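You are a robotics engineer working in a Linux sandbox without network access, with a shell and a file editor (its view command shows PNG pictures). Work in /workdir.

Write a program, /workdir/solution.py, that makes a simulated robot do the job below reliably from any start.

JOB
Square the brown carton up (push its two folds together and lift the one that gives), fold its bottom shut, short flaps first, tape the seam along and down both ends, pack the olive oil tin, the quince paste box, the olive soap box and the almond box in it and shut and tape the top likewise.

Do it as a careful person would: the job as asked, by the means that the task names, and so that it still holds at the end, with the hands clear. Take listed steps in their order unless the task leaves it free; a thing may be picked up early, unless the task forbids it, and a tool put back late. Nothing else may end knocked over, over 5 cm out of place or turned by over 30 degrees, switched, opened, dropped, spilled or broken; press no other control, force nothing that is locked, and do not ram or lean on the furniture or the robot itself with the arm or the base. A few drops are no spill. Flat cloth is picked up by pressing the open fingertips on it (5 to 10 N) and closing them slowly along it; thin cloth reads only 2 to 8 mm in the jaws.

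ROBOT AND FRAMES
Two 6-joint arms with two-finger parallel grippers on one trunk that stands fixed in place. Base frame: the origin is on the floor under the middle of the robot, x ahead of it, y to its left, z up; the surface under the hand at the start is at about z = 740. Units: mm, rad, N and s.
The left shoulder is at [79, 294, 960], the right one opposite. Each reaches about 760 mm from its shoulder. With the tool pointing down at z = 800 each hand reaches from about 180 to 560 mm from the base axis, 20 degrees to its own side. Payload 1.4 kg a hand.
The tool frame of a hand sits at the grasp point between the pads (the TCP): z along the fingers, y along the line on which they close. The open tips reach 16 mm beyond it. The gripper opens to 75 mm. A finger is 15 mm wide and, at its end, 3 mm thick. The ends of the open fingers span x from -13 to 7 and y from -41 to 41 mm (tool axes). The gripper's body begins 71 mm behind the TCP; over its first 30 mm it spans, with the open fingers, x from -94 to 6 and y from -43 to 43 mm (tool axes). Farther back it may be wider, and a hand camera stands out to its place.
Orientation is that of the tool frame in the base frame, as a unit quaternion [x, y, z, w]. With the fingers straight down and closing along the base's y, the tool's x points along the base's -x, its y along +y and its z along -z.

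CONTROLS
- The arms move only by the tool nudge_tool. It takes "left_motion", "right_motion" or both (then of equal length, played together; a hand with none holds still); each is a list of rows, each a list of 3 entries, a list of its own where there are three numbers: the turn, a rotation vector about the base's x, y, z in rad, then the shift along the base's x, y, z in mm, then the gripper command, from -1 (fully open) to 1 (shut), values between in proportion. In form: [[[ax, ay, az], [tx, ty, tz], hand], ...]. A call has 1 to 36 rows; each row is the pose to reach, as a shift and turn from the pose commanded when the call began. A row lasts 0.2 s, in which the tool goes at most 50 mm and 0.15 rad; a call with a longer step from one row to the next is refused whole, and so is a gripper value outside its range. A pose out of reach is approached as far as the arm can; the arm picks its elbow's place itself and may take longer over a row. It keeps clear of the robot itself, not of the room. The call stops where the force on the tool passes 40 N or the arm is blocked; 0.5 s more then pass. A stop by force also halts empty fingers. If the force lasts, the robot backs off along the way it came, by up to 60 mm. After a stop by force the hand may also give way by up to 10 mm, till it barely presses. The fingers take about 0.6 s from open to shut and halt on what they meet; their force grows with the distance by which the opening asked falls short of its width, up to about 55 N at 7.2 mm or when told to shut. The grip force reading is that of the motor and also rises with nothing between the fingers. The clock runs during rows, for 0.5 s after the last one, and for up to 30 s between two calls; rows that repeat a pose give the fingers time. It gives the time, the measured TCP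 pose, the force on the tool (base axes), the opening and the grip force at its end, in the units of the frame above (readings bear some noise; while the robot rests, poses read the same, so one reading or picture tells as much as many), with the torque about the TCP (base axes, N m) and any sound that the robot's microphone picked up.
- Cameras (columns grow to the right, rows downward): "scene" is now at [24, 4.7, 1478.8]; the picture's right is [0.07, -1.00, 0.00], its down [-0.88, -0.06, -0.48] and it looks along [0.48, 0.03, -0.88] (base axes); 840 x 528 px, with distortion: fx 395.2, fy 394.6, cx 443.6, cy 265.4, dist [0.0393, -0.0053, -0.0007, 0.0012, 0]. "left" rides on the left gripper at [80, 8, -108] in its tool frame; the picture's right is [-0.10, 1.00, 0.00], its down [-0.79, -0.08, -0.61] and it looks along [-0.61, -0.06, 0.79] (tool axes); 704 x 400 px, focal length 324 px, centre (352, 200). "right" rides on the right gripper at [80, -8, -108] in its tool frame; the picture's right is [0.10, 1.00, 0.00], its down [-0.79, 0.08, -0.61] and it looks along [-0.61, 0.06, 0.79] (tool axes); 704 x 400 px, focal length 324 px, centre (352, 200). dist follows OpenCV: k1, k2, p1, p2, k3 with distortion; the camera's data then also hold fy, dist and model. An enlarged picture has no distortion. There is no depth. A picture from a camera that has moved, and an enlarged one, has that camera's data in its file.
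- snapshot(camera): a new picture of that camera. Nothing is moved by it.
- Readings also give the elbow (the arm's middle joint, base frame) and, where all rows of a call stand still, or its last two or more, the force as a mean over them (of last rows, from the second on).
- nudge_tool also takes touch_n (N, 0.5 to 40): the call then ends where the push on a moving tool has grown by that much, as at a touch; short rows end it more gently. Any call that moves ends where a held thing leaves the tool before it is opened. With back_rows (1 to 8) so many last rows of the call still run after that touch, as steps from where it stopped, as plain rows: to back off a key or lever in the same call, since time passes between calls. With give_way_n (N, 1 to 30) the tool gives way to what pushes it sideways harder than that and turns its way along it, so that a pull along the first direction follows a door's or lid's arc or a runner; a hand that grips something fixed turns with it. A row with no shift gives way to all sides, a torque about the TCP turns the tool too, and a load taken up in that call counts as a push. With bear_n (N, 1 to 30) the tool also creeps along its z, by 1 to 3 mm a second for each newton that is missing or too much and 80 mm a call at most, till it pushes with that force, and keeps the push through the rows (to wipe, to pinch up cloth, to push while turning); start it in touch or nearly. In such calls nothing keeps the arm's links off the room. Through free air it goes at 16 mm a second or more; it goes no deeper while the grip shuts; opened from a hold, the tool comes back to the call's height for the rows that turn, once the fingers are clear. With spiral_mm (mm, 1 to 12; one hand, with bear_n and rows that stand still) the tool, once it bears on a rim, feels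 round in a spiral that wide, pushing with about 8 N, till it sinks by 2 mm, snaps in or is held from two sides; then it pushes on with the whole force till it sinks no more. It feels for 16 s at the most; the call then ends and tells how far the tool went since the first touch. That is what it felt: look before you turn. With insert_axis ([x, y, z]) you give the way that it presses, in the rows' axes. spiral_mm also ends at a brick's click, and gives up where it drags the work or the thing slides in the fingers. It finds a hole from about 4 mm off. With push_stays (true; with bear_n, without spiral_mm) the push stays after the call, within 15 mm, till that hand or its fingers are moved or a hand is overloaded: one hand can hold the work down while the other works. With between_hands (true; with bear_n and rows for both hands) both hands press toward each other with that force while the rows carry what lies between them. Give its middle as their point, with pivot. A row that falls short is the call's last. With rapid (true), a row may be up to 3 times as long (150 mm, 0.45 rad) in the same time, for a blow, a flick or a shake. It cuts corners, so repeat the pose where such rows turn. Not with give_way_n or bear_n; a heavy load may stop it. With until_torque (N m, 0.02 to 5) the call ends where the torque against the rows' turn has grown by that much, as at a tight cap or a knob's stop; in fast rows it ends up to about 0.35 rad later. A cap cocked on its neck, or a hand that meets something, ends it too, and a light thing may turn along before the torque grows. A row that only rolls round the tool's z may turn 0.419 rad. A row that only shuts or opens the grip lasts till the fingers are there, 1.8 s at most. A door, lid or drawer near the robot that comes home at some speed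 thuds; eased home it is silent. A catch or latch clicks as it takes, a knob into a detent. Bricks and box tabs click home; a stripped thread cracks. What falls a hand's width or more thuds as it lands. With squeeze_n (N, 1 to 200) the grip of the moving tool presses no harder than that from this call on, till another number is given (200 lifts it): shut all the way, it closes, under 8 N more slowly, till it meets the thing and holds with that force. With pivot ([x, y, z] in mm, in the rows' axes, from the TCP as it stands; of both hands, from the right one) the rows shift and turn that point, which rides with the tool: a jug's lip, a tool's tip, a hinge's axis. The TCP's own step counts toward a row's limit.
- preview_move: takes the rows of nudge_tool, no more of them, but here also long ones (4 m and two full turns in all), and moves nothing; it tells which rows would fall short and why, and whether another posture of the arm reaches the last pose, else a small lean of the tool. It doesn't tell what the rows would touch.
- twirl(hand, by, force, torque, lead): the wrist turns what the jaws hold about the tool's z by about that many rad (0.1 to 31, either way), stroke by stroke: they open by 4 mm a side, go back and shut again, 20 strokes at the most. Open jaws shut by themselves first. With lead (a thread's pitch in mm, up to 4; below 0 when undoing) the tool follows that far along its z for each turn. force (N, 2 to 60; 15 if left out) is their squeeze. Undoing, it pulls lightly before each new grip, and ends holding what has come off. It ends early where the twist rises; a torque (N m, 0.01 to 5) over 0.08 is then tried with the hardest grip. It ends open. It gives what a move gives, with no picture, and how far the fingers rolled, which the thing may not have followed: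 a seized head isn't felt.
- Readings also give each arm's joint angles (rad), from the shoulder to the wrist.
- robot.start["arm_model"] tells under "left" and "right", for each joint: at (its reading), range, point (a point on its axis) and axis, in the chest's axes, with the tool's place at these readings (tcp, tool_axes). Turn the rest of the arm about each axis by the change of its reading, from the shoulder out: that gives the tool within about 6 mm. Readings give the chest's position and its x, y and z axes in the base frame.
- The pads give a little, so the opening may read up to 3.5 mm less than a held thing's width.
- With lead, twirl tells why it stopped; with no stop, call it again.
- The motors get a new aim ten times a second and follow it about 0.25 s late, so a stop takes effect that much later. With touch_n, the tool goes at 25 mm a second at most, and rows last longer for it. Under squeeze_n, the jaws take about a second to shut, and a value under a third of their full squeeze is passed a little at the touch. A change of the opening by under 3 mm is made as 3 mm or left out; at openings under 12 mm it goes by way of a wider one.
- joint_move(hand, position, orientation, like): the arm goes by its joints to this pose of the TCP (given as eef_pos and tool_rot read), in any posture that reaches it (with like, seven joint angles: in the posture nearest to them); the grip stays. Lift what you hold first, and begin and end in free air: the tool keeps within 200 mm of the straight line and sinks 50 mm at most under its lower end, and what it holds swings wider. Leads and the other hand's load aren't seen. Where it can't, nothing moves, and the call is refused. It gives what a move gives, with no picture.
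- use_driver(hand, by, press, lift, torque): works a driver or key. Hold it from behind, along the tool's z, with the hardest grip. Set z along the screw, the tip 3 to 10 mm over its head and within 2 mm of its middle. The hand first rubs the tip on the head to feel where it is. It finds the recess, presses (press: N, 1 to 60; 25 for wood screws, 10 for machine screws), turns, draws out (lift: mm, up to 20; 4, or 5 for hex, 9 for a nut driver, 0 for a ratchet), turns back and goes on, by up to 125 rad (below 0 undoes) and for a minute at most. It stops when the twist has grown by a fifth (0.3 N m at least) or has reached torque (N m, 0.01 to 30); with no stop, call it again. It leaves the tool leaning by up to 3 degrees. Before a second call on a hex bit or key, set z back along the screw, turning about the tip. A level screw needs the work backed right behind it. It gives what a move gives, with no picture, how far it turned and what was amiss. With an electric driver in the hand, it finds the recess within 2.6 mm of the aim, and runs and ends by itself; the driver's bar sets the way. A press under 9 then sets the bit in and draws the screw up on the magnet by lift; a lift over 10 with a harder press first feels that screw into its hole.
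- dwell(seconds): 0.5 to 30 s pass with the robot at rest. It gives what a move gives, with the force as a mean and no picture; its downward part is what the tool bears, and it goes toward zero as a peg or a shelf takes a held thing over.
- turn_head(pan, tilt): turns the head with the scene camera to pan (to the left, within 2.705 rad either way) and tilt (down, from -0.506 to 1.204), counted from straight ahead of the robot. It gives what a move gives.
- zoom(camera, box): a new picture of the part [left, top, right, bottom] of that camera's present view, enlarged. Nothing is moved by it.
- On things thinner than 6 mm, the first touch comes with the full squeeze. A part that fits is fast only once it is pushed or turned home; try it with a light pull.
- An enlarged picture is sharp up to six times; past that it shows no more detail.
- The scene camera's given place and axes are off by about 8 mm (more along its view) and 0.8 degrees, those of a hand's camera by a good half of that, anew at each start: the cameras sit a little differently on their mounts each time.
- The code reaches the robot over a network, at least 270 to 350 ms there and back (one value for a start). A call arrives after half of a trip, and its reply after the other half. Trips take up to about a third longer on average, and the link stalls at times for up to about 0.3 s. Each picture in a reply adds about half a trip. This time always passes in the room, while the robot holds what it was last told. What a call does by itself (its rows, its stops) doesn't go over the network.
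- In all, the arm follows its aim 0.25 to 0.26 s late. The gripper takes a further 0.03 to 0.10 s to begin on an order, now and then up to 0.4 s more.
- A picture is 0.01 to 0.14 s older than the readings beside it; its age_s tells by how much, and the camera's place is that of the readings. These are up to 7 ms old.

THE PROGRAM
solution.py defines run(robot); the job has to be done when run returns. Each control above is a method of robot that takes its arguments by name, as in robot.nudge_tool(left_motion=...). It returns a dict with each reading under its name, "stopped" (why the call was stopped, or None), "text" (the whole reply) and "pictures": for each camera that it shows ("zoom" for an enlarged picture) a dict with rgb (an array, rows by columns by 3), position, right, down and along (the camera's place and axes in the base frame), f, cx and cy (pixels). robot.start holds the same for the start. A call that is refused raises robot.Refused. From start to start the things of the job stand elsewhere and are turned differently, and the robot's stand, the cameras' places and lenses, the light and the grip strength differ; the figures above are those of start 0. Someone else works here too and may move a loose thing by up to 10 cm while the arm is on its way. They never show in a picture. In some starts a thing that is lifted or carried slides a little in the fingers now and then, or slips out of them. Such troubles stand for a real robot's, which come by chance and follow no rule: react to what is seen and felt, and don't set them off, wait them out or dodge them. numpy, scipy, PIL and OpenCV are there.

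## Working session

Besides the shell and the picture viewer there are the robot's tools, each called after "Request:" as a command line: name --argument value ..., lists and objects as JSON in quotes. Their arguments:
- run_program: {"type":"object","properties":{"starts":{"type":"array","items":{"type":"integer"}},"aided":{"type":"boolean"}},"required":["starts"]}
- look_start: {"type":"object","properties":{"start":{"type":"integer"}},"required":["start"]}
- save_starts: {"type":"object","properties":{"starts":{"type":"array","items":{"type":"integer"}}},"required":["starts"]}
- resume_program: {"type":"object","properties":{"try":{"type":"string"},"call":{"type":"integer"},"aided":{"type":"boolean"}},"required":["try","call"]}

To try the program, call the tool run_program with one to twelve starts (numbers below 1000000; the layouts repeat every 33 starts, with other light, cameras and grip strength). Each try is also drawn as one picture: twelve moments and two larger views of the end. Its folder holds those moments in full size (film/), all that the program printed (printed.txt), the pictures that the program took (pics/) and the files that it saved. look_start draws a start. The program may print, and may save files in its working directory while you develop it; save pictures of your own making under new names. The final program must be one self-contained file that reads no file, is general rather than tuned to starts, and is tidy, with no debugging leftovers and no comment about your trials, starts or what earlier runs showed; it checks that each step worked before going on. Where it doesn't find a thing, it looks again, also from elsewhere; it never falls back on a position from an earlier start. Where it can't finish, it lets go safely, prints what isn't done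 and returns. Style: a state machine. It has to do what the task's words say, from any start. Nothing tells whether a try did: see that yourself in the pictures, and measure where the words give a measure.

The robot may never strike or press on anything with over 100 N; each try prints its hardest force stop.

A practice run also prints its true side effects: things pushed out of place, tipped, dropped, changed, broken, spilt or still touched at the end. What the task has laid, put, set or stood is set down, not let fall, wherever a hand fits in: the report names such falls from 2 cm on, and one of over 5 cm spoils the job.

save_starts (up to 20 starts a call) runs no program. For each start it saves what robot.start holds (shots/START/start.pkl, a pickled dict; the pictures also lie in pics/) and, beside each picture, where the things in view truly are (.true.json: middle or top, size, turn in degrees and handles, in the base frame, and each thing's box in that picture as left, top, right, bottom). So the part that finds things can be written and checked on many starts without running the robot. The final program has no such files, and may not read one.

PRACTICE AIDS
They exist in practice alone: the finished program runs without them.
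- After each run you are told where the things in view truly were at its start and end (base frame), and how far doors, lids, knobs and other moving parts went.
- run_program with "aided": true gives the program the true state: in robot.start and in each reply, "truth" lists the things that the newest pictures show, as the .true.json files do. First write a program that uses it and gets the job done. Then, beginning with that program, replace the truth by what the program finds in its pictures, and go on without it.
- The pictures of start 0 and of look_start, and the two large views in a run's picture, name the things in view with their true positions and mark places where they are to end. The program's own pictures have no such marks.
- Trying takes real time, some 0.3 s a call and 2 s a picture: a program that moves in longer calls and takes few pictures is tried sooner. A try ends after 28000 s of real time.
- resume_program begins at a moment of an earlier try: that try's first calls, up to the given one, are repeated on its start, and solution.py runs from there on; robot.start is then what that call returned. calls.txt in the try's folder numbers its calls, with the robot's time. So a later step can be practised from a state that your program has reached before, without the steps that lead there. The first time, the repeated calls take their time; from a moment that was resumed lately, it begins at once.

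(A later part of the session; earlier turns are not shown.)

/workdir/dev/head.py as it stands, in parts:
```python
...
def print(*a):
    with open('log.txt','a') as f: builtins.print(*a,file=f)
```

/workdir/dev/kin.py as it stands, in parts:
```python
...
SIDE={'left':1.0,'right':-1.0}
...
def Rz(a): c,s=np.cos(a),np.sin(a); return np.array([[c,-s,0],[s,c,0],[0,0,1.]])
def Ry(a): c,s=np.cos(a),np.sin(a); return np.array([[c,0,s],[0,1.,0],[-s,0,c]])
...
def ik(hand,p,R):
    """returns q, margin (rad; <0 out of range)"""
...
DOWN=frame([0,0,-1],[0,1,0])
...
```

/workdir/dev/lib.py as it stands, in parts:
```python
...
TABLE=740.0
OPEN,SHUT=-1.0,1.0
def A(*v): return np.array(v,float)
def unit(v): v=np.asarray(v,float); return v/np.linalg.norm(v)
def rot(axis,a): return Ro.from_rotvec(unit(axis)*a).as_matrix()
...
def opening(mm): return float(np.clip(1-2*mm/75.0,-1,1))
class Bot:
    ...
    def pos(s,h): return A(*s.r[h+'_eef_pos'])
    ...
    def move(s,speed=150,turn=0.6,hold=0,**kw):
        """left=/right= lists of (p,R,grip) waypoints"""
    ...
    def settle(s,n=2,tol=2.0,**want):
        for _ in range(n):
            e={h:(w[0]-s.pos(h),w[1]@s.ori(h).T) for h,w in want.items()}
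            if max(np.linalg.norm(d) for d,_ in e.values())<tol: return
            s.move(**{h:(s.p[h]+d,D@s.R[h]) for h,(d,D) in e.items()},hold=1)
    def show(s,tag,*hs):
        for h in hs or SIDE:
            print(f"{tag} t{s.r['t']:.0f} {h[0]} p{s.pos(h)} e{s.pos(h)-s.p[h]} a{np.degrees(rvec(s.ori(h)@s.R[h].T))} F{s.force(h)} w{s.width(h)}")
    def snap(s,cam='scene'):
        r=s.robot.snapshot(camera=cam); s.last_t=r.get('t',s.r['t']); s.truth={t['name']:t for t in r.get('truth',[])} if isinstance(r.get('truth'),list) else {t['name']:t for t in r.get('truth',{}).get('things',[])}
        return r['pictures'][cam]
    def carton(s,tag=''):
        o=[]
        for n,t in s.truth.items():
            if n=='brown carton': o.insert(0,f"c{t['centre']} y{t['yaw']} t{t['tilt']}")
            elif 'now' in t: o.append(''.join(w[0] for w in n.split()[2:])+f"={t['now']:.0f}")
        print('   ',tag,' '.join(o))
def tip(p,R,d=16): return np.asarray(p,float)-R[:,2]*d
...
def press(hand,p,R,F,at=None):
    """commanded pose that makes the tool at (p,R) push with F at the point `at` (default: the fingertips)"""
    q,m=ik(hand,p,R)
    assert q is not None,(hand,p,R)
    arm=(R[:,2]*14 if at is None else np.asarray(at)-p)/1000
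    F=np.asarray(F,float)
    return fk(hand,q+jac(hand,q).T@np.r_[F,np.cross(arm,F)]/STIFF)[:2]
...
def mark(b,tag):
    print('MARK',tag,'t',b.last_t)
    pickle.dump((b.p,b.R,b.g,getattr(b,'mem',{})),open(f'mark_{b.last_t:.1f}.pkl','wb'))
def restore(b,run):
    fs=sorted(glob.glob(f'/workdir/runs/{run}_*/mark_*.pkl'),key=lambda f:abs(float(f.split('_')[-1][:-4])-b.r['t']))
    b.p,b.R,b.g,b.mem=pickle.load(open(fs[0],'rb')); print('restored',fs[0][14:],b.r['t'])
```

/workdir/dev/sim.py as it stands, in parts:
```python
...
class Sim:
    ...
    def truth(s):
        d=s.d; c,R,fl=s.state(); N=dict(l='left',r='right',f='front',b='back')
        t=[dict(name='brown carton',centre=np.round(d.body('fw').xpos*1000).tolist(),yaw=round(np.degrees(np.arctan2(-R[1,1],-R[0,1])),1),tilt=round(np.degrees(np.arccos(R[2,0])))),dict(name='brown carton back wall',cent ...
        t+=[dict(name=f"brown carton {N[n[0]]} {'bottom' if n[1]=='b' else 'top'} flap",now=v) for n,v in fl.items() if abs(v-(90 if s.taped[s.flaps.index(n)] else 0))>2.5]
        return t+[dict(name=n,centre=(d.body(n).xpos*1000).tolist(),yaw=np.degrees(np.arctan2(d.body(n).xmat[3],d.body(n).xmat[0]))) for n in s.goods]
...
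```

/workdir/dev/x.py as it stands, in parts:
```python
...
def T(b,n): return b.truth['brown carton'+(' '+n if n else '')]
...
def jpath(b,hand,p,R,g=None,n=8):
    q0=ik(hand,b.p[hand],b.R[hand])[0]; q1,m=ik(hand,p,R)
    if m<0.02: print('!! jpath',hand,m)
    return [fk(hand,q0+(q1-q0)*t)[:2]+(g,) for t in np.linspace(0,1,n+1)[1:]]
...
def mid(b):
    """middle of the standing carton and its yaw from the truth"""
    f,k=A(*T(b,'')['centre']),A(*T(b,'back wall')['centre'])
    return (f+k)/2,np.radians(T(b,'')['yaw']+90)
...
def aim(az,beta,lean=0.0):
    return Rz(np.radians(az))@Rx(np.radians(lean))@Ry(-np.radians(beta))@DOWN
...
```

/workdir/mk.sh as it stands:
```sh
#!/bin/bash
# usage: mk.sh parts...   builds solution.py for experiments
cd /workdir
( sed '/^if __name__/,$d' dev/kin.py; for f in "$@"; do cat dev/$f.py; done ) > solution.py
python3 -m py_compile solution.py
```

View /workdir/m.png

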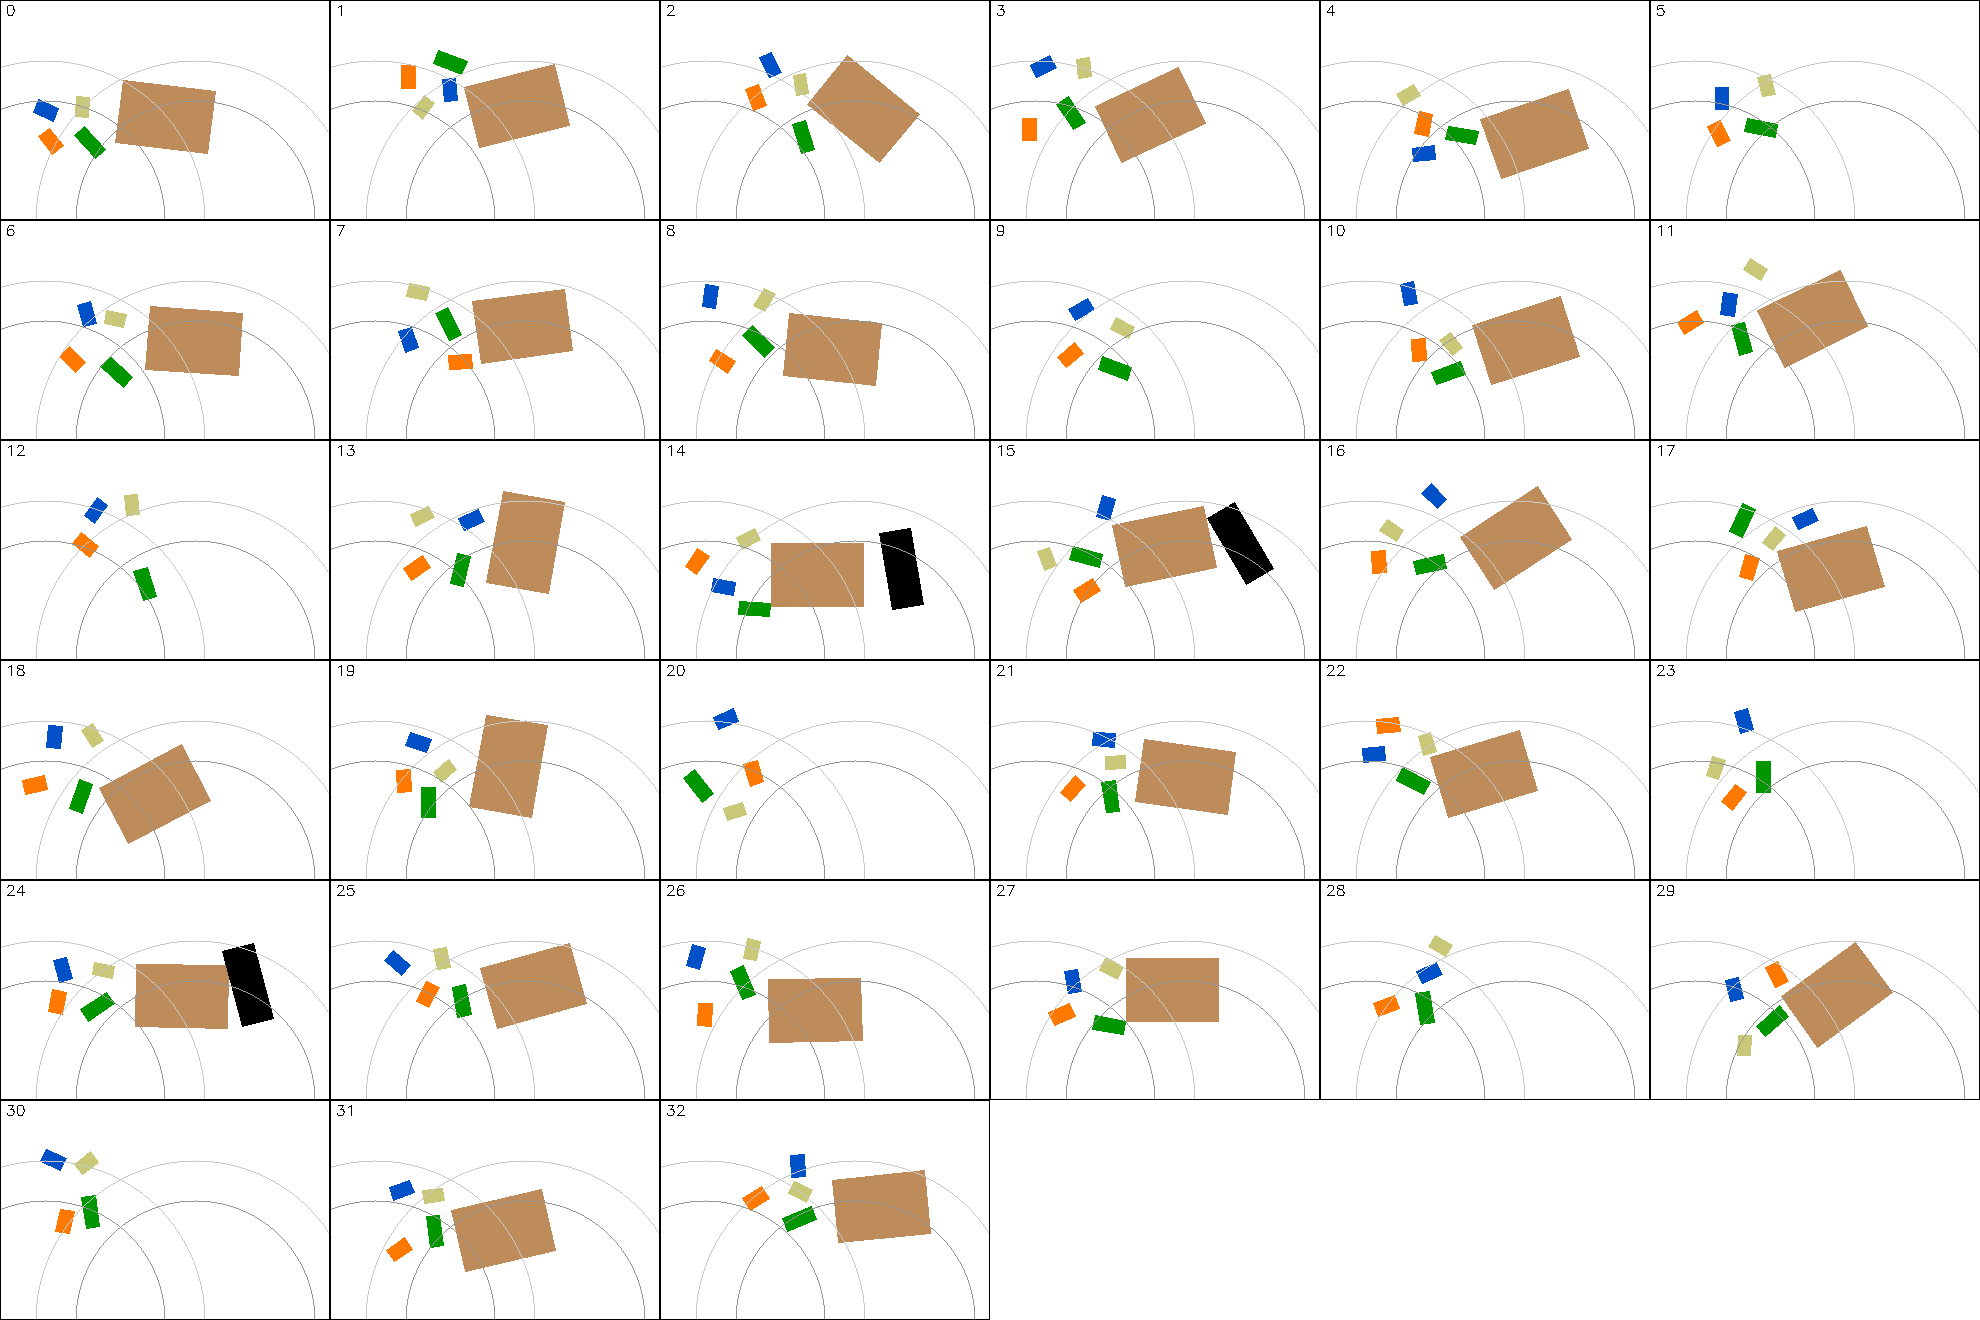

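```bash
cd /workdir; cat > dev/p.py <<'P'
SIZE={'olive oil tin':(123,55,38),'quince paste box':(90,56,32),'olive soap box':(80,52,30),'almond box':(88,54,38)}
def clamp(h,c,yaw,F=0.0,gap=0.0,lift=0.0,back=0.0):
    Yw=Rz(yaw); s=SIDE[h]; k=np.clip((np.degrees(yaw)-15)/38,0,1)
    R=Yw@(aim(-80-40*k,52+8*k) if h=='left' else aim(55-25*k-back*0.15*k,60,17*k-back*0.1*k))
    t=c+Yw@(A(0,s*(113.5+gap),0)+back*(A(0,0.2,0.7) if h=='left' else A(-0.8*k,-0.2*(1-k),0.8-0.35*k)))
    return press(h,t-R@A(-6,0,16),R,Yw@A(0,-s*F,lift))+(SHUT,)
def slide(b,c,yaw,c1,yaw1,z,F=6,lift=0.5):
    bias={h:0 for h in SIDE}
    def pose(u,*k): return (A(*(c+(c1-c)*u),z),yaw+(yaw1-yaw)*u)+k
    def both(*ps): return {h:[(lambda w:(w[0]-bias[h],)+w[1:])(clamp(h,*p)) for p in ps] for h in SIDE}
    b.move(**{h:jpath(b,h,*clamp(h,*pose(0,0,25,0,90))) for h in SIDE})
    b.move(**both(pose(0,0,18,0,15),pose(0,0,10)),speed=100,hold=1); b.show('beside')
    bias={h:b.pos(h)-b.p[h] for h in SIDE}
    b.move(**both(pose(0,0,0),pose(0,F)),speed=60,hold=1); b.show('clamp'); b.snap(); b.carton('clamp')
    b.move(**both(*[pose(u,F,0,lift) for u in np.linspace(0,1,7)[1:]]),speed=60,turn=0.3,hold=2); b.snap(); b.carton('slid'); b.show('slid')
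    b.move(**both(pose(1),pose(1,0,20),pose(1,0,25,0,90)),speed=80,hold=1); b.snap(); b.carton('free')
def upright(h,t,R0,least=0.0,margin=0.12):
    """R0 leaned outward as little as needed to put the tips at t"""
    d=unit(A(t[0]-60,t[1]-300*SIDE[h],0))
    for tilt in np.arange(least,1.25,0.02):
        R=rot(np.cross(d,Z),tilt)@R0
        if ik(h,tip(t,R),R)[1]>margin: break
    return tip(t,R),R
def good(b,name):
    t=b.truth[name]; return A(*t['centre']),np.radians(t['yaw'])
def gsay(b,tag,*names):
    b.snap(); print('   ',tag,*[f"{n.split()[-2]} {t['centre']} y{t['yaw']} t{t['tilt']};" for n,t in b.truth.items() if n in (names or SIZE) or n=='brown carton'])
def draw(b,name,to,F=8,h='left'):
    c,a=good(b,name); top=TABLE+SIZE[name][2]
    def pose(u,z,F=0):
        q=c[:2]+(to-c[:2])*u; t=A(q[0],q[1],z); p,R=upright(h,t,Rz(np.arctan2(t[1]-300*SIDE[h],t[0]-60))@DOWN,0.5,0.25)
        return press(h,p,R,-Z*F+A(*unit(to-c[:2]),0)*F*0.4*(0<u))+(SHUT,)
    b.move(**{h:jpath(b,h,*pose(0,top+70))})
    b.move(**{h:pose(0,top+15)},speed=100,hold=1); b.show('above',h)
    b.move(**{h:pose(0,top,F)},speed=60,hold=1); b.show('on',h)
    b.move(**{h:[pose(u,top,F) for u in np.linspace(0.01,1,6)]},speed=60,hold=1); b.show('drawn',h); gsay(b,'drawn',name)
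    b.move(**{h:[pose(1,top),pose(1,top+70)]},speed=100,hold=1)
TILT=0.07
def hand_for(yaw): return Rz(yaw)@Ry(-TILT)@DOWN
def take(b,name,sq=20):
    c,a=good(b,name); top=TABLE+SIZE[name][2]; h='left'; t=A(c[0],c[1],top-18)
    az=np.arctan2(c[1]-300,c[0]-60); a=az+(a-az+np.pi/2)%np.pi-np.pi/2; R0=hand_for(a)
    b.move(left=jpath(b,h,*upright(h,t+Z*90,R0),OPEN))
    w=upright(h,t+Z*30,R0); b.move(left=w,speed=100,hold=1); b.settle(left=w); bias=b.p[h]-w[0]; b.snap('left')
    p,R=upright(h,t,R0); b.move(left=(p+bias,R),speed=60,hold=1); b.show('at',h); print(p)
    b.move(left=(None,None,SHUT),hold=5,squeeze_n=sq); b.show('shut',h)
    b.move(left=upright(h,t+Z*60,R0),speed=100,hold=1); b.show('up',h); gsay(b,'up',name)
def stow(b,name,c,yaw,x,floor,y=-12):
    h='left'; H=SIZE[name][2]; R0=hand_for(yaw-np.pi/2)
    def at(x,z,y=y): return upright(h,A(c[0],c[1],z+H-18)+Rz(yaw)@A(x,y,0),R0)
    p=b.p[h]+b.R[h][:,2]*16
    b.move(left=[upright(h,A(p[0],max(p[1],c[1]+200),930+H-18),R0)],turn=0.5)
    b.move(left=[at(0,935,100),at(0,935)],speed=120,hold=1); b.show('high',h); b.snap('left')
    b.move(left=[at(0,880),at(0,840)],speed=100,hold=1); b.settle(left=at(0,840),n=1); bias=b.p[h]-at(0,840)[0]; b.show('in',h); gsay(b,'in',name); b.snap('left')
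    def bi(w): return (w[0]+bias,w[1])
    b.move(left=[bi(at(0,max(798,floor+15))),bi(at(x,max(795,floor+12))),bi(at(x,floor+8))],speed=60,hold=1); b.show('low',h); gsay(b,'low',name)
    b.move(left=bi(at(x,floor-15)),speed=40,hold=1); b.show('down',h); print(at(x,floor)[0])
    b.move(left=[bi(at(x,floor))+(opening(SIZE[name][1]+9),)],hold=3,squeeze_n=200); b.show('open',h); gsay(b,'open',name)
    b.move(left=[bi(at(x,floor+25)),bi(at(x*0.3,floor+45)),at(0,860),at(0,920),at(0,920,200)],speed=100,hold=1); gsay(b,'out')
P
cat > dev/e2.py <<'P'
def run(robot):
    b=Bot(robot); restore(b,'075'); b.snap(); c,yaw=mid(b); c=c[:2]; yaw=(yaw+np.pi/2)%np.pi-np.pi/2
    slide(b,c,yaw,A(430,30),0.0,805); mark(b,'slid')
    b.move(right=jpath(b,'right',A(300,-350,950),DOWN),left=[(b.p['left']+[0,80,40],)]); gsay(b,'start')
    c=A(*b.truth['brown carton inside']['top'][:2]); yaw=np.radians(b.truth['brown carton inside']['yaw']%180-90); print(c,yaw)
    take(b,'olive oil tin'); stow(b,'olive oil tin',c,yaw,34,747); mark(b,'tin')
    take(b,'quince paste box'); stow(b,'quince paste box',c,yaw,-34,747); mark(b,'quince')
    b.move(left=jpath(b,'left',A(250,400,950),DOWN)); gsay(b,'look')
    draw(b,'olive soap box',A(440,230)); gsay(b,'look'); mark(b,'soap')
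P
./mk.sh head lib x g p e2
```

```text
(no output)
```

Request:
resume_program --try "075_start24" --call 169 --aided true

```text
start 24: the program crashed; ended at 378 s after 11 calls; force stops 0; side effects: none; picture: runs/076_start24/film.png
truly, at the start (base frame, mm): brown carton middle [476.0, -173.0, 742.0], turned -91.0 degrees; olive oil tin middle [433.0, 90.0, 759.0], turned -55.0 degrees; brown carton inside top [431.0, -172.0, 818.0], turned -91.0 degrees; quince paste box middle [453.0, 250.0, 756.0], turned -12.0 degrees; olive soap box middle [578.0, 66.0, 755.0], turned 79.0 degrees; almond box middle [581.0, 227.0, 759.0], turned -165.0 degrees; brown carton left bottom flap middle [391.0, -136.0, 748.0], turned to 0.0 degrees (shut 90.0, open 0.0); brown carton front bottom flap middle [387.0, -171.0, 742.0], turned to 0.0 degrees (shut 90.0, open 0.0); brown carton left wall middle [476.0, -137.0, 748.0], turned to 2.0 degrees (shut 90.0, open 0.0); brown carton back bottom flap middle [385.0, -321.0, 751.0], turned to 0.0 degrees (shut 90.0, open 0.0); brown carton back wall middle [474.0, -322.0, 751.0], turned to 178.0 degrees (shut 90.0, open 0.0); brown carton left top flap middle [561.0, -138.0, 748.0], turned to 0.0 degrees (shut 90.0, open 0.0); brown carton front top flap middle [565.0, -174.0, 742.0], turned to 0.0 degrees (shut 90.0, open 0.0); brown carton back top flap middle [563.0, -323.0, 751.0], turned to 0.0 degrees (shut 90.0, open 0.0); green tape gun middle [520.0, -512.0, 769.0], turned 15.0 degrees
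truly, at the end (base frame, mm): brown carton middle [516.0, 29.0, 792.0], turned -92.0 degrees; olive oil tin middle [346.0, 324.0, 759.0], turned -56.0 degrees; quince paste box middle [453.0, 250.0, 756.0], turned -12.0 degrees; olive soap box middle [601.0, 222.0, 755.0], turned 41.0 degrees; almond box middle [595.0, 291.0, 759.0], turned -165.0 degrees; brown carton left top flap middle [443.0, 140.0, 877.0], turned to -0.0 degrees (shut 90.0, open 0.0); brown carton left wall middle [443.0, 140.0, 792.0], turned to 87.4 degrees (shut 90.0, open 0.0); brown carton left bottom flap middle [443.0, 102.0, 747.0], turned to 92.3 degrees (shut 90.0, open 0.0); brown carton back top flap middle [363.0, 28.0, 881.0], turned to 1.2 degrees (shut 90.0, open 0.0); brown carton front top flap middle [515.0, 29.0, 881.0], turned to 1.2 degrees (shut 90.0, open 0.0); brown carton back wall middle [362.0, 28.0, 792.0], turned to 92.6 degrees (shut 90.0, open 0.0); brown carton right top flap middle [435.0, -83.0, 877.0], turned to 0.1 degrees (shut 90.0, open 0.0); brown carton back bottom flap middle [400.0, 27.0, 742.0], turned to 90.3 degrees (shut 90.0, open 0.0); brown carton front bottom flap middle [478.0, 31.0, 742.0], turned to 90.3 degrees (shut 90.0, open 0.0); brown carton right wall middle [435.0, -83.0, 792.0], turned to 87.4 degrees (shut 90.0, open 0.0); green tape gun middle [523.0, -508.0, 769.0], turned 26.0 degrees
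truly, parts that move: brown carton left bottom flap turns from 90 (shut) to 0 (open) degrees: 0 at the start, 0 to 94.3 on the way, 92.3 at the end; brown carton front bottom flap turns from 90 (shut) to 0 (open) degrees: 0 at the start, 0 to 90.4 on the way, 90.3 at the end; brown carton left wall turns from 90 (shut) to 0 (open) degrees: 2 at the start, 2 to 87.4 on the way, 87.4 at the end; brown carton back bottom flap turns from 90 (shut) to 0 (open) degrees: 0 at the start, 0 to 90.4 on the way, 90.3 at the end; brown carton back wall turns from 90 (shut) to 0 (open) degrees: 178 at the start, 92.6 to 178 on the way, 92.6 at the end; brown carton left top flap turns from 90 (shut) to 0 (open) degrees: 0 at the start, 0 to 0 on the way, -0 at the end; brown carton front top flap turns from 90 (shut) to 0 (open) degrees: 0 at the start, 0 to 1.5 on the way, 1.2 at the end; brown carton back top flap turns from 90 (shut) to 0 (open) degrees: 0 at the start, -0.3 to 1.2 on the way, 1.2 at the end
Traceback (most recent call last):
  File "solution.py", line 611, in run
    c=A(*b.truth['brown carton inside']['top'][:2]); yaw=np.radians(b.truth['brown carton inside']['yaw']%180-90); print(c,yaw)
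         ~~~~~~~^^^^^^^^^^^^^^^^^^^^^^^
KeyError: 'brown carton inside'
```

```bash
cd /workdir; ./lg; grep -n "" runs/076_start24/calls.txt | tail -4; sed -i "s/    c=A(\*b.truth\['brown carton inside'\].*/    c,yaw=A(439,28),np.radians(-2)/" dev/e2.py; sed -i "s/restore(b,'075'); b.snap(); c,yaw=mid.*/restore(b,'076')/; /slide(b,c/d" dev/e2.py; ./mk.sh head lib x g p e2; cat dev/e2.py
```

```text
/workdir/runs/076_start24
restored 075_start24/mark_359.3.pkl 359.6
beside t365 l p[462.8 118.8 818.9] e[4.1 0.8 8.8] a[-0.7 -0.7 -0.4] F[-0.5  1.   1.8] w0.0
beside t365 r p[ 463.  -157.6  819.2] e[ 6.3  1.4 11.4] a[ 1.1 -1.2  0.2] F[ 0.  -0.1  1.3] w0.0
clamp t367 l p[457.  103.3 809.9] e[ 6.  20.  -4.1] a[3.1 0.7 2.8] F[-1.7  5.1  0.8] w0.0
clamp t367 r p[ 455.5 -144.5  808.8] e[ 14.8 -17.6   3.6] a[-1.7 -1.  -4.2] F[-2.3 -4.9  0. ] w0.0
    clamp c[541.0, -17.0, 792.0] y-90.0 t90 rw=87 lw=87 ltf=-0 rtf=0 rbf=92 lbf=92 bw=93 bbf=90 fbf=90 btf=1 ftf=1
    slid c[516.0, 29.0, 792.0] y-92.0 t90 rw=87 lw=87 rtf=0 ltf=-0 rbf=92 lbf=92 bw=93 bbf=90 fbf=90 btf=1 ftf=1
slid t370 l p[425.3 153.9 803.1] e[  5.8  17.7 -10.6] a[4.5 1.1 2.5] F[ 2.7  4.5 -1.9] w0.0
slid t370 r p[424.8 -94.1 809.5] e[ 15.  -19.4  -3.1] a[-2.1 -0.2 -4.4] F[ 2.4 -5.4 -1.6] w0.0
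    free c[516.0, 29.0, 792.0] y-92.0 t90 rtf=0 ltf=-0 lw=87 rw=87 lbf=92 rbf=92 btf=1 bw=93 ftf=1 bbf=90 fbf=90
MARK slid t 372.9
    start brown [516.0, 29.0, 792.0] y-92.0 t90; oil [346.0, 324.0, 759.0] y-56.0 t0; paste [453.0, 250.0, 756.0] y-12.0 t0; soap [601.0, 222.0, 755.0] y41.0 t0; almond [595.0, 291.0, 759.0] y-165.0 t0;
177:177 372.9 s nudge_tool
178:178 373.2 s snapshot
179:179 377.6 s nudge_tool
180:180 377.8 s snapshot
def run(robot):
    b=Bot(robot); restore(b,'076')
    b.move(right=jpath(b,'right',A(300,-350,950),DOWN),left=[(b.p['left']+[0,80,40],)]); gsay(b,'start')
    c,yaw=A(439,28),np.radians(-2)
    take(b,'olive oil tin'); stow(b,'olive oil tin',c,yaw,34,747); mark(b,'tin')
    take(b,'quince paste box'); stow(b,'quince paste box',c,yaw,-34,747); mark(b,'quince')
    b.move(left=jpath(b,'left',A(250,400,950),DOWN)); gsay(b,'look')
    draw(b,'olive soap box',A(440,230)); gsay(b,'look'); mark(b,'soap')
```

Request:
resume_program --try "076_start24" --call 178 --aided true

```text
start 24: the program ran to its end; ended at 478 s after 56 calls; force stops 0; side effects: none; picture: runs/077_start24/film.png
truly, at the start (base frame, mm): brown carton middle [476.0, -173.0, 742.0], turned -91.0 degrees; olive oil tin middle [433.0, 90.0, 759.0], turned -55.0 degrees; brown carton inside top [431.0, -172.0, 818.0], turned -91.0 degrees; quince paste box middle [453.0, 250.0, 756.0], turned -12.0 degrees; olive soap box middle [578.0, 66.0, 755.0], turned 79.0 degrees; almond box middle [581.0, 227.0, 759.0], turned -165.0 degrees; brown carton left bottom flap middle [391.0, -136.0, 748.0], turned to 0.0 degrees (shut 90.0, open 0.0); brown carton front bottom flap middle [387.0, -171.0, 742.0], turned to 0.0 degrees (shut 90.0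, open 0.0); brown carton left wall middle [476.0, -137.0, 748.0], turned to 2.0 degrees (shut 90.0, open 0.0); brown carton back bottom flap middle [385.0, -321.0, 751.0], turned to 0.0 degrees (shut 90.0, open 0.0); brown carton back wall middle [474.0, -322.0, 751.0], turned to 178.0 degrees (shut 90.0, open 0.0); brown carton left top flap middle [561.0, -138.0, 748.0], turned to 0.0 degrees (shut 90.0, open 0.0); brown carton front top flap middle [565.0, -174.0, 742.0], turned to 0.0 degrees (shut 90.0, open 0.0); brown carton back top flap middle [563.0, -323.0, 751.0], turned to 0.0 degrees (shut 90.0, open 0.0); green tape gun middle [520.0, -512.0, 769.0], turned 15.0 degrees
truly, at the end (base frame, mm): brown carton middle [514.0, 26.0, 792.0], turned -92.0 degrees; olive oil tin middle [461.0, 21.0, 766.0], turned -93.0 degrees; quince paste box middle [402.0, 22.0, 775.0], turned -93.0 degrees; olive soap box middle [459.0, 227.0, 755.0], turned 38.0 degrees; almond box middle [590.0, 302.0, 759.0], turned -171.0 degrees; brown carton left top flap middle [442.0, 138.0, 877.0], turned to -1.4 degrees (shut 90.0, open 0.0); brown carton left wall middle [442.0, 137.0, 792.0], turned to 87.4 degrees (shut 90.0, open 0.0); brown carton left bottom flap middle [442.0, 99.0, 746.0], turned to 89.9 degrees (shut 90.0, open 0.0); brown carton back top flap middle [360.0, 26.0, 881.0], turned to -1.5 degrees (shut 90.0, open 0.0); brown carton back wall middle [361.0, 26.0, 792.0], turned to 92.6 degrees (shut 90.0, open 0.0); brown carton front top flap middle [514.0, 26.0, 881.0], turned to 0.1 degrees (shut 90.0, open 0.0); brown carton front bottom flap middle [476.0, 27.0, 742.0], turned to 90.3 degrees (shut 90.0, open 0.0); brown carton back bottom flap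 middle [399.0, 24.0, 742.0], turned to 90.3 degrees (shut 90.0, open 0.0); brown carton right top flap middle [433.0, -86.0, 877.0], turned to 0.1 degrees (shut 90.0, open 0.0); brown carton right bottom flap middle [433.0, -48.0, 746.0], turned to 89.9 degrees (shut 90.0, open 0.0); brown carton right wall middle [433.0, -86.0, 792.0], turned to 87.4 degrees (shut 90.0, open 0.0)
truly, parts that move: brown carton left bottom flap turns from 90 (shut) to 0 (open) degrees: 0 at the start, 0 to 92.4 on the way, 89.9 at the end; brown carton front bottom flap turns from 90 (shut) to 0 (open) degrees: 0 at the start, 0 to 90.4 on the way, 90.3 at the end; brown carton left wall turns from 90 (shut) to 0 (open) degrees: 2 at the start, 2 to 87.4 on the way, 87.4 at the end; brown carton back bottom flap turns from 90 (shut) to 0 (open) degrees: 0 at the start, 0 to 90.3 on the way, 90.3 at the end; brown carton back wall turns from 90 (shut) to 0 (open) degrees: 178 at the start, 92.6 to 178 on the way, 92.6 at the end; brown carton left top flap turns from 90 (shut) to 0 (open) degrees: 0 at the start, -1.4 to 0 on the way, -1.4 at the end; brown carton front top flap turns from 90 (shut) to 0 (open) degrees: 0 at the start, 0 to 1.2 on the way, 0.1 at the end; brown carton back top flap turns from 90 (shut) to 0 (open) degrees: 0 at the start, -4.9 to 1.2 on the way, -1.5 at the end
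```

```bash
cd /workdir; ./lg; ./cm 14 5 200 80 560 330 1.05
```

```text
/workdir/runs/077_start24
restored 076_start24/mark_372.9.pkl 373.2
    start brown [516.0, 29.0, 792.0] y-92.0 t90; oil [346.0, 324.0, 759.0] y-56.0 t0; paste [453.0, 250.0, 756.0] y-12.0 t0; soap [601.0, 222.0, 755.0] y41.0 t0; almond [595.0, 291.0, 759.0] y-165.0 t0;
at t386 l p[345.2 325.2 775.9] e[3.5 0.7 5.5] a[-0.6 -0.1  0.1] F[-1.1  0.   1.6] w74.9
[345.4 324.9 776. ]
shut t389 l p[344.8 324.8 775.3] e[3.1 0.3 4.9] a[-0.4 -0.1 -0. ] F[-0.4  0.1  1.3] w55.4
up t391 l p[341.7 325.1 831.1] e[-3.7  0.2 -4.9] a[-0.5  1.7  0.1] F[ 0.   0.8 -4.3] w55.4
    up brown [516.0, 29.0, 792.0] y-92.0 t90; oil [342.0, 324.0, 814.0] y-56.0 t2;
high t398 l p[436.1  19.4 968.4] e[-0.5  0.8 -2.3] a[-0.2  1.6 -0.4] F[-4.   2.4 -2.7] w55.4
in t402 l p[438.2  17.7 872.4] e[ 1.2  0.  -1.5] a[-0.5  1.2  0.1] F[ 0.5 -1.1 -1.6] w55.4
    in brown [516.0, 29.0, 792.0] y-92.0 t90; oil [438.0, 25.0, 853.0] y-92.0 t1;
low t406 l p[468.8  15.7 788.6] e[-2.2 -0.8 -0.3] a[0.1 1.1 0.1] F[-6.7  6.1 -1.5] w55.4
    low brown [529.0, 29.0, 792.0] y-91.0 t90; oil [468.0, 22.0, 769.0] y-92.0 t1;
down t408 l p[470.4  14.4 784.9] e[-0.6 -2.1 19. ] a[-0.4  0.5  0.1] F[ 2.1 -2.7  5. ] w55.4
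[472.6  15.9 783. ]
open t410 l p[469.4  15.3 784.3] e[-1.6 -1.2  3.4] a[-0.3  0.7  0.1] F[ 0.  -1.   0.3] w64.4
    open brown [533.0, 29.0, 792.0] y-90.0 t90; oil [472.0, 21.0, 766.0] y-91.0 t0;
    out brown [533.0, 29.0, 792.0] y-90.0 t90; oil [466.0, 22.0, 766.0] y-92.0 t0; paste [453.0, 250.0, 756.0] y-12.0 t0; soap [601.0, 222.0, 755.0] y41.0 t0; almond [595.0, 291.0, 759.0] y-165.0 t0;
MARK tin t 415.9
at t426 l p[453.2 251.  772.8] e[ 3.4 -1.   8.7] a[-0.4 -0.6  0. ] F[-0.6 -0.7  1.7] w74.9
[451.9 250.2 770. ]
shut t430 l p[451.6 250.9 769.9] e[ 1.8 -1.1  5.8] a[-0.7 -0.5 -0.1] F[-0.2 -0.1  0.8] w54.8
up t432 l p[448.5 251.1 820.6] e[-3.4  0.9 -9.4] a[-0.5  1.3  0. ] F[ 0.2  0.1 -2.8] w54.8
    up brown [533.0, 29.0, 792.0] y-90.0 t90; paste [450.0, 252.0, 806.0] y-12.0 t2;
high t439 l p[434.4  20.8 963.8] e[-2.4  2.3 -0.9] a[-0.   1.4  0.1] F[-7.9  5.1 -4.9] w54.1
in t443 l p[437.7  18.  865.2] e[-1.2  0.2 -1.7] a[-0.2  1.   0.2] F[ 0.2  0.1 -1.8] w54.1
    in brown [533.0, 29.0, 792.0] y-90.0 t90; paste [437.0, 22.0, 837.0] y-92.0 t4;
low t447 l p[423.9  13.8 827.2] e[18.9 -5.1 45.3] a[-2.  -4.   0.1] F[ 2.3 -1.3 14.6] w54.1
    low brown [527.0, 24.0, 792.0] y-92.0 t90; paste [427.0, 21.0, 801.0] y-92.0 t2;
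down t449 l p[424.   13.5 825.6] e[19.  -5.4 66.7] a[-2.  -4.   0.1] F[-0.8  1.  22.2] w54.1
[404.6  18.3 777. ]
open t451 l p[421.6  14.3 803.5] e[16.6 -4.6 29.6] a[-1.3 -3.2  0. ] F[1.3 0.2 8.6] w64.7
    open brown [518.0, 25.0, 792.0] y-92.0 t90; paste [407.0, 21.0, 776.0] y-93.0 t85;
    out brown [514.0, 26.0, 792.0] y-92.0 t90; oil [461.0, 21.0, 766.0] y-93.0 t0; paste [402.0, 22.0, 775.0] y-93.0 t90; soap [601.0, 222.0, 755.0] y41.0 t0; almond [595.0, 291.0, 759.0] y-165.0 t0;
MARK quince t 456.8
    look brown [514.0, 26.0, 792.0] y-92.0 t90; oil [461.0, 21.0, 766.0] y-93.0 t0; paste [402.0, 22.0, 775.0] y-93.0 t90; soap [601.0, 222.0, 755.0] y41.0 t0; almond [595.0, 291.0, 759.0] y-165.0 t0;
above t467 l p[596.3 224.  809.4] e[ 2.9  0.9 10.4] a[-0.6 -0.8 -0.5] F[-0.1  0.8  0.6] w0.0
on t470 l p[583.8 225.8 788.7] e[27.  -2.6 43.9] a[-1.4 -6.4 -0.1] F[-4.5  0.9 10.1] w0.0
drawn t474 l p[436.7 231.8 788.3] e[64.8 -8.7 34.9] a[ -2.7 -13.9   0.6] F[ 3.4 -0.2  8.5] w0.0
    drawn brown [514.0, 26.0, 792.0] y-92.0 t90; soap [459.0, 227.0, 755.0] y38.0 t0;
    look brown [514.0, 26.0, 792.0] y-92.0 t90; oil [461.0, 21.0, 766.0] y-93.0 t0; paste [402.0, 22.0, 775.0] y-93.0 t90; soap [459.0, 227.0, 755.0] y38.0 t0; almond [590.0, 302.0, 759.0] y-171.0 t0;
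MARK soap t 477.1
```

View /workdir/m.png

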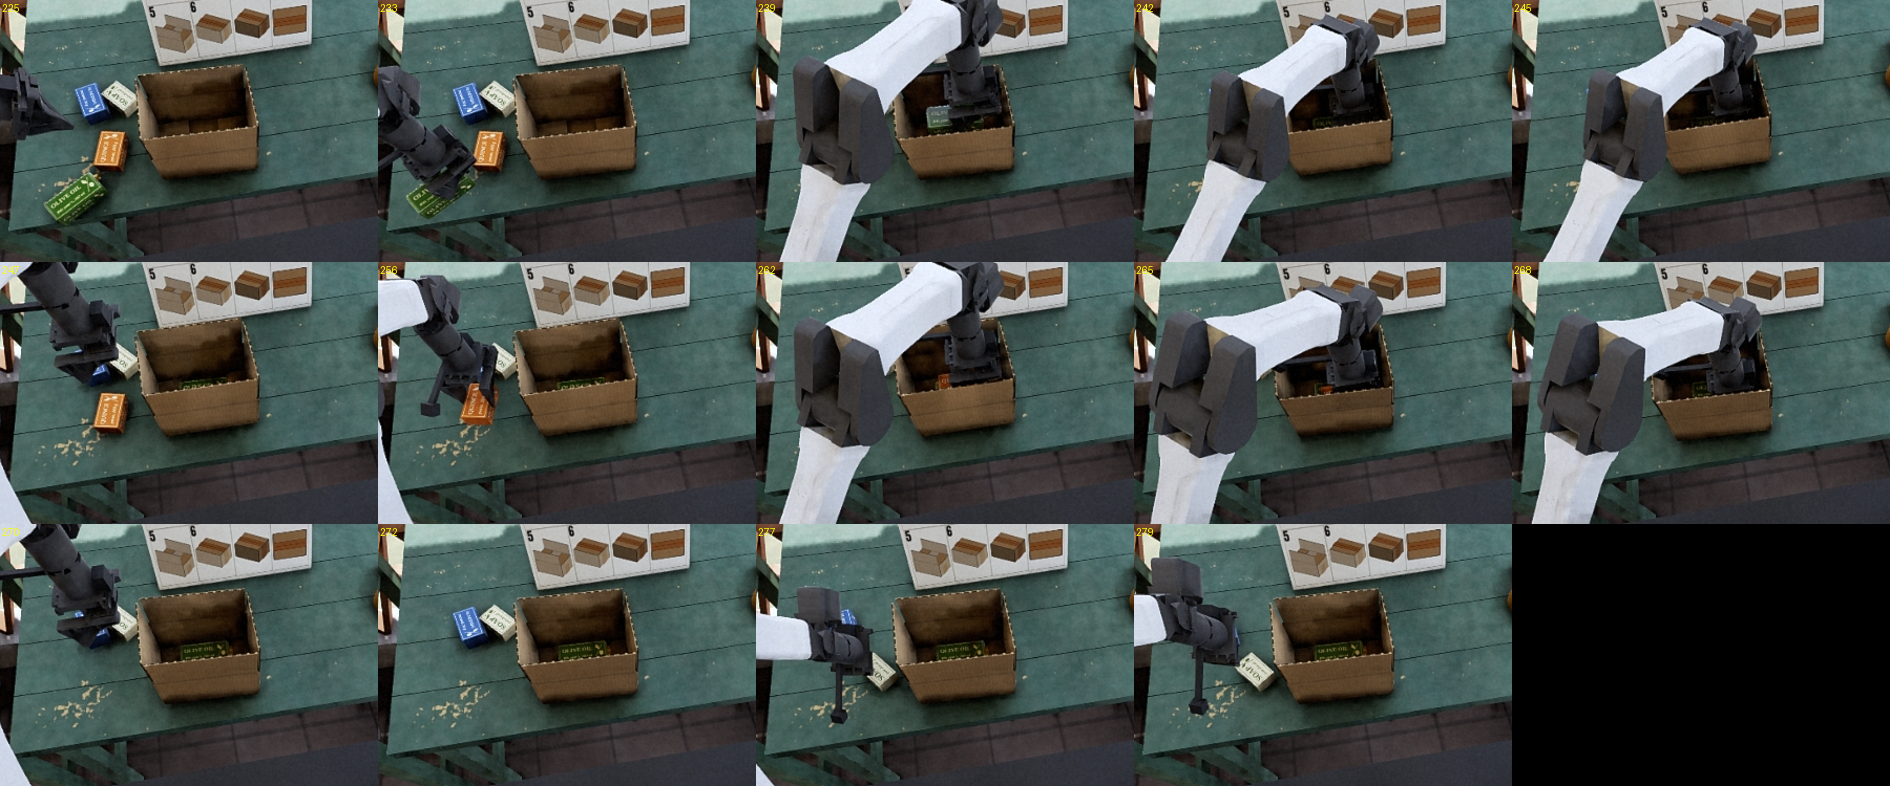

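```bash
cd /workdir; cat >> dev/p.py <<'P'
TILT=0.12
def box(b):
    t=T(b,''); a=np.radians(t['yaw']+90); return (A(*t['centre'])-Rz(a)@X*76.7)[:2],a
def stow(b,name,c,yaw,s,floor,y=-24):
    h='left'; H=SIZE[name][2]; R0=hand_for(yaw-np.pi/2)
    def at(x,z,y=y,lean=0): 
        t=A(c[0],c[1],z+H-17)+Rz(yaw)@A(x,y,0)
        if not lean: return upright(h,t,R0)
        R=rot(Rz(yaw)@Y,-lean)@R0; return tip(t,R),R
    p=b.p[h]+b.R[h][:,2]*16; L=0.26*s
    b.move(left=[upright(h,A(p[0],max(p[1],c[1]+200),930+H-18),R0)],turn=0.5)
    b.move(left=[at(0,935,100),at(0,935,-10)],speed=120,hold=1); b.show('high',h)
    b.move(left=[at(0,880,-10),at(0,845,-15)],speed=100,hold=1); bias=b.p[h]-b.pos(h); b.show('in',h); gsay(b,'in',name)
    def bi(w): return (w[0]+bias,w[1])
    b.move(left=[bi(at(10*s,830,lean=L/2)),bi(at(42*s,max(802,floor+22),lean=L))],speed=60,hold=1); b.show('side',h); gsay(b,'side',name)
    b.move(left=[bi(at(42*s,floor+8,lean=L)),bi(at(40*s,floor-8,lean=L))],speed=40,hold=1); b.show('down',h); print(at(42*s,floor+7,lean=L)[0]); gsay(b,'down',name)
    b.move(left=[at(38*s,floor+4,lean=L)+(opening(SIZE[name][1]+9),)],hold=3,squeeze_n=200); b.show('open',h); gsay(b,'open',name)
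    b.move(left=[at(32*s,floor+32,lean=L),at(10*s,max(floor+50,840),lean=L/2),at(0,870,-10),at(0,920,-10),at(0,920,200)],speed=100,hold=1); gsay(b,'out')
P
cat > dev/e2.py <<'P'
def run(robot):
    b=Bot(robot); restore(b,'076')
    b.move(right=jpath(b,'right',A(300,-350,950),DOWN),left=[(b.p['left']+[0,80,40],)]); gsay(b,'start')
    for n,s,z in (('olive oil tin',1,747),('quince paste box',-1,747),('olive soap box',1,785),('almond box',-1,779)):
        b.move(left=jpath(b,'left',A(250,400,950),DOWN)); gsay(b,'look'); c,yaw=box(b)
        if b.truth[n]['centre'][0]>520:
            draw(b,n,A(430,260)); b.move(left=jpath(b,'left',A(250,400,950),DOWN)); gsay(b,'look')
        take(b,n); stow(b,n,c,yaw,s,z); mark(b,n)
P
./mk.sh head lib x g p e2
```

```text
(no output)
```

Request:
resume_program --try "076_start24" --call 178 --aided true

```text
start 24: the program ran to its end; ended at 583 s after 106 calls; force stops 0; side effects: parcel soap is still touched; picture: runs/078_start24/film.png
truly, at the start (base frame, mm): brown carton middle [476.0, -173.0, 742.0], turned -91.0 degrees; olive oil tin middle [433.0, 90.0, 759.0], turned -55.0 degrees; brown carton inside top [431.0, -172.0, 818.0], turned -91.0 degrees; quince paste box middle [453.0, 250.0, 756.0], turned -12.0 degrees; olive soap box middle [578.0, 66.0, 755.0], turned 79.0 degrees; almond box middle [581.0, 227.0, 759.0], turned -165.0 degrees; brown carton left bottom flap middle [391.0, -136.0, 748.0], turned to 0.0 degrees (shut 90.0, open 0.0); brown carton front bottom flap middle [387.0, -171.0, 742.0], turned to 0.0 degrees (shut 90.0, open 0.0); brown carton left wall middle [476.0, -137.0, 748.0], turned to 2.0 degrees (shut 90.0, open 0.0); brown carton back bottom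 flap middle [385.0, -321.0, 751.0], turned to 0.0 degrees (shut 90.0, open 0.0); brown carton back wall middle [474.0, -322.0, 751.0], turned to 178.0 degrees (shut 90.0, open 0.0); brown carton left top flap middle [561.0, -138.0, 748.0], turned to 0.0 degrees (shut 90.0, open 0.0); brown carton front top flap middle [565.0, -174.0, 742.0], turned to 0.0 degrees (shut 90.0, open 0.0); brown carton back top flap middle [563.0, -323.0, 751.0], turned to 0.0 degrees (shut 90.0, open 0.0); green tape gun middle [520.0, -512.0, 769.0], turned 15.0 degrees
truly, at the end (base frame, mm): brown carton middle [522.0, 29.0, 792.0], turned -92.0 degrees; olive oil tin middle [483.0, 10.0, 766.0], turned -94.0 degrees; olive soap box middle [478.0, 11.0, 800.0], turned -91.0 degrees; almond box middle [403.0, 16.0, 797.0], turned 89.0 degrees; brown carton back wall middle [369.0, 28.0, 792.0], turned to 92.6 degrees (shut 90.0, open 0.0); brown carton back top flap middle [369.0, 28.0, 881.0], turned to 1.1 degrees (shut 90.0, open 0.0); brown carton right wall middle [441.0, -83.0, 792.0], turned to 87.4 degrees (shut 90.0, open 0.0); brown carton right top flap middle [442.0, -83.0, 877.0], turned to 0.1 degrees (shut 90.0, open 0.0); brown carton front top flap middle [523.0, 29.0, 881.0], turned to -1.5 degrees (shut 90.0, open 0.0); brown carton left bottom flap middle [450.0, 102.0, 746.0], turned to 89.9 degrees (shut 90.0, open 0.0); brown carton left wall middle [449.0, 140.0, 792.0], turned to 87.4 degrees (shut 90.0, open 0.0); brown carton left top flap middle [449.0, 140.0, 877.0], turned to -0.0 degrees (shut 90.0, open 0.0); green tape gun middle [523.0, -508.0, 769.0], turned 26.0 degrees; leaflet middle [803.0, -86.0, 873.0], turned -89.0 degrees
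truly, parts that move: brown carton left bottom flap turns from 90 (shut) to 0 (open) degrees: 0 at the start, 0 to 92.3 on the way, 89.9 at the end; brown carton front bottom flap turns from 90 (shut) to 0 (open) degrees: 0 at the start, 0 to 90.3 on the way, 90.3 at the end; brown carton left wall turns from 90 (shut) to 0 (open) degrees: 2 at the start, 2 to 87.4 on the way, 87.4 at the end; brown carton back bottom flap turns from 90 (shut) to 0 (open) degrees: 0 at the start, 0 to 90.3 on the way, 90.3 at the end; brown carton back wall turns from 90 (shut) to 0 (open) degrees: 178 at the start, 92.6 to 178 on the way, 92.6 at the end; brown carton left top flap turns from 90 (shut) to 0 (open) degrees: 0 at the start, 0 to 0 on the way, -0 at the end; brown carton front top flap turns from 90 (shut) to 0 (open) degrees: 0 at the start, -1.6 to 1.2 on the way, -1.5 at the end; brown carton back top flap turns from 90 (shut) to 0 (open) degrees: 0 at the start, 0 to 1.2 on the way, 1.1 at the end
```

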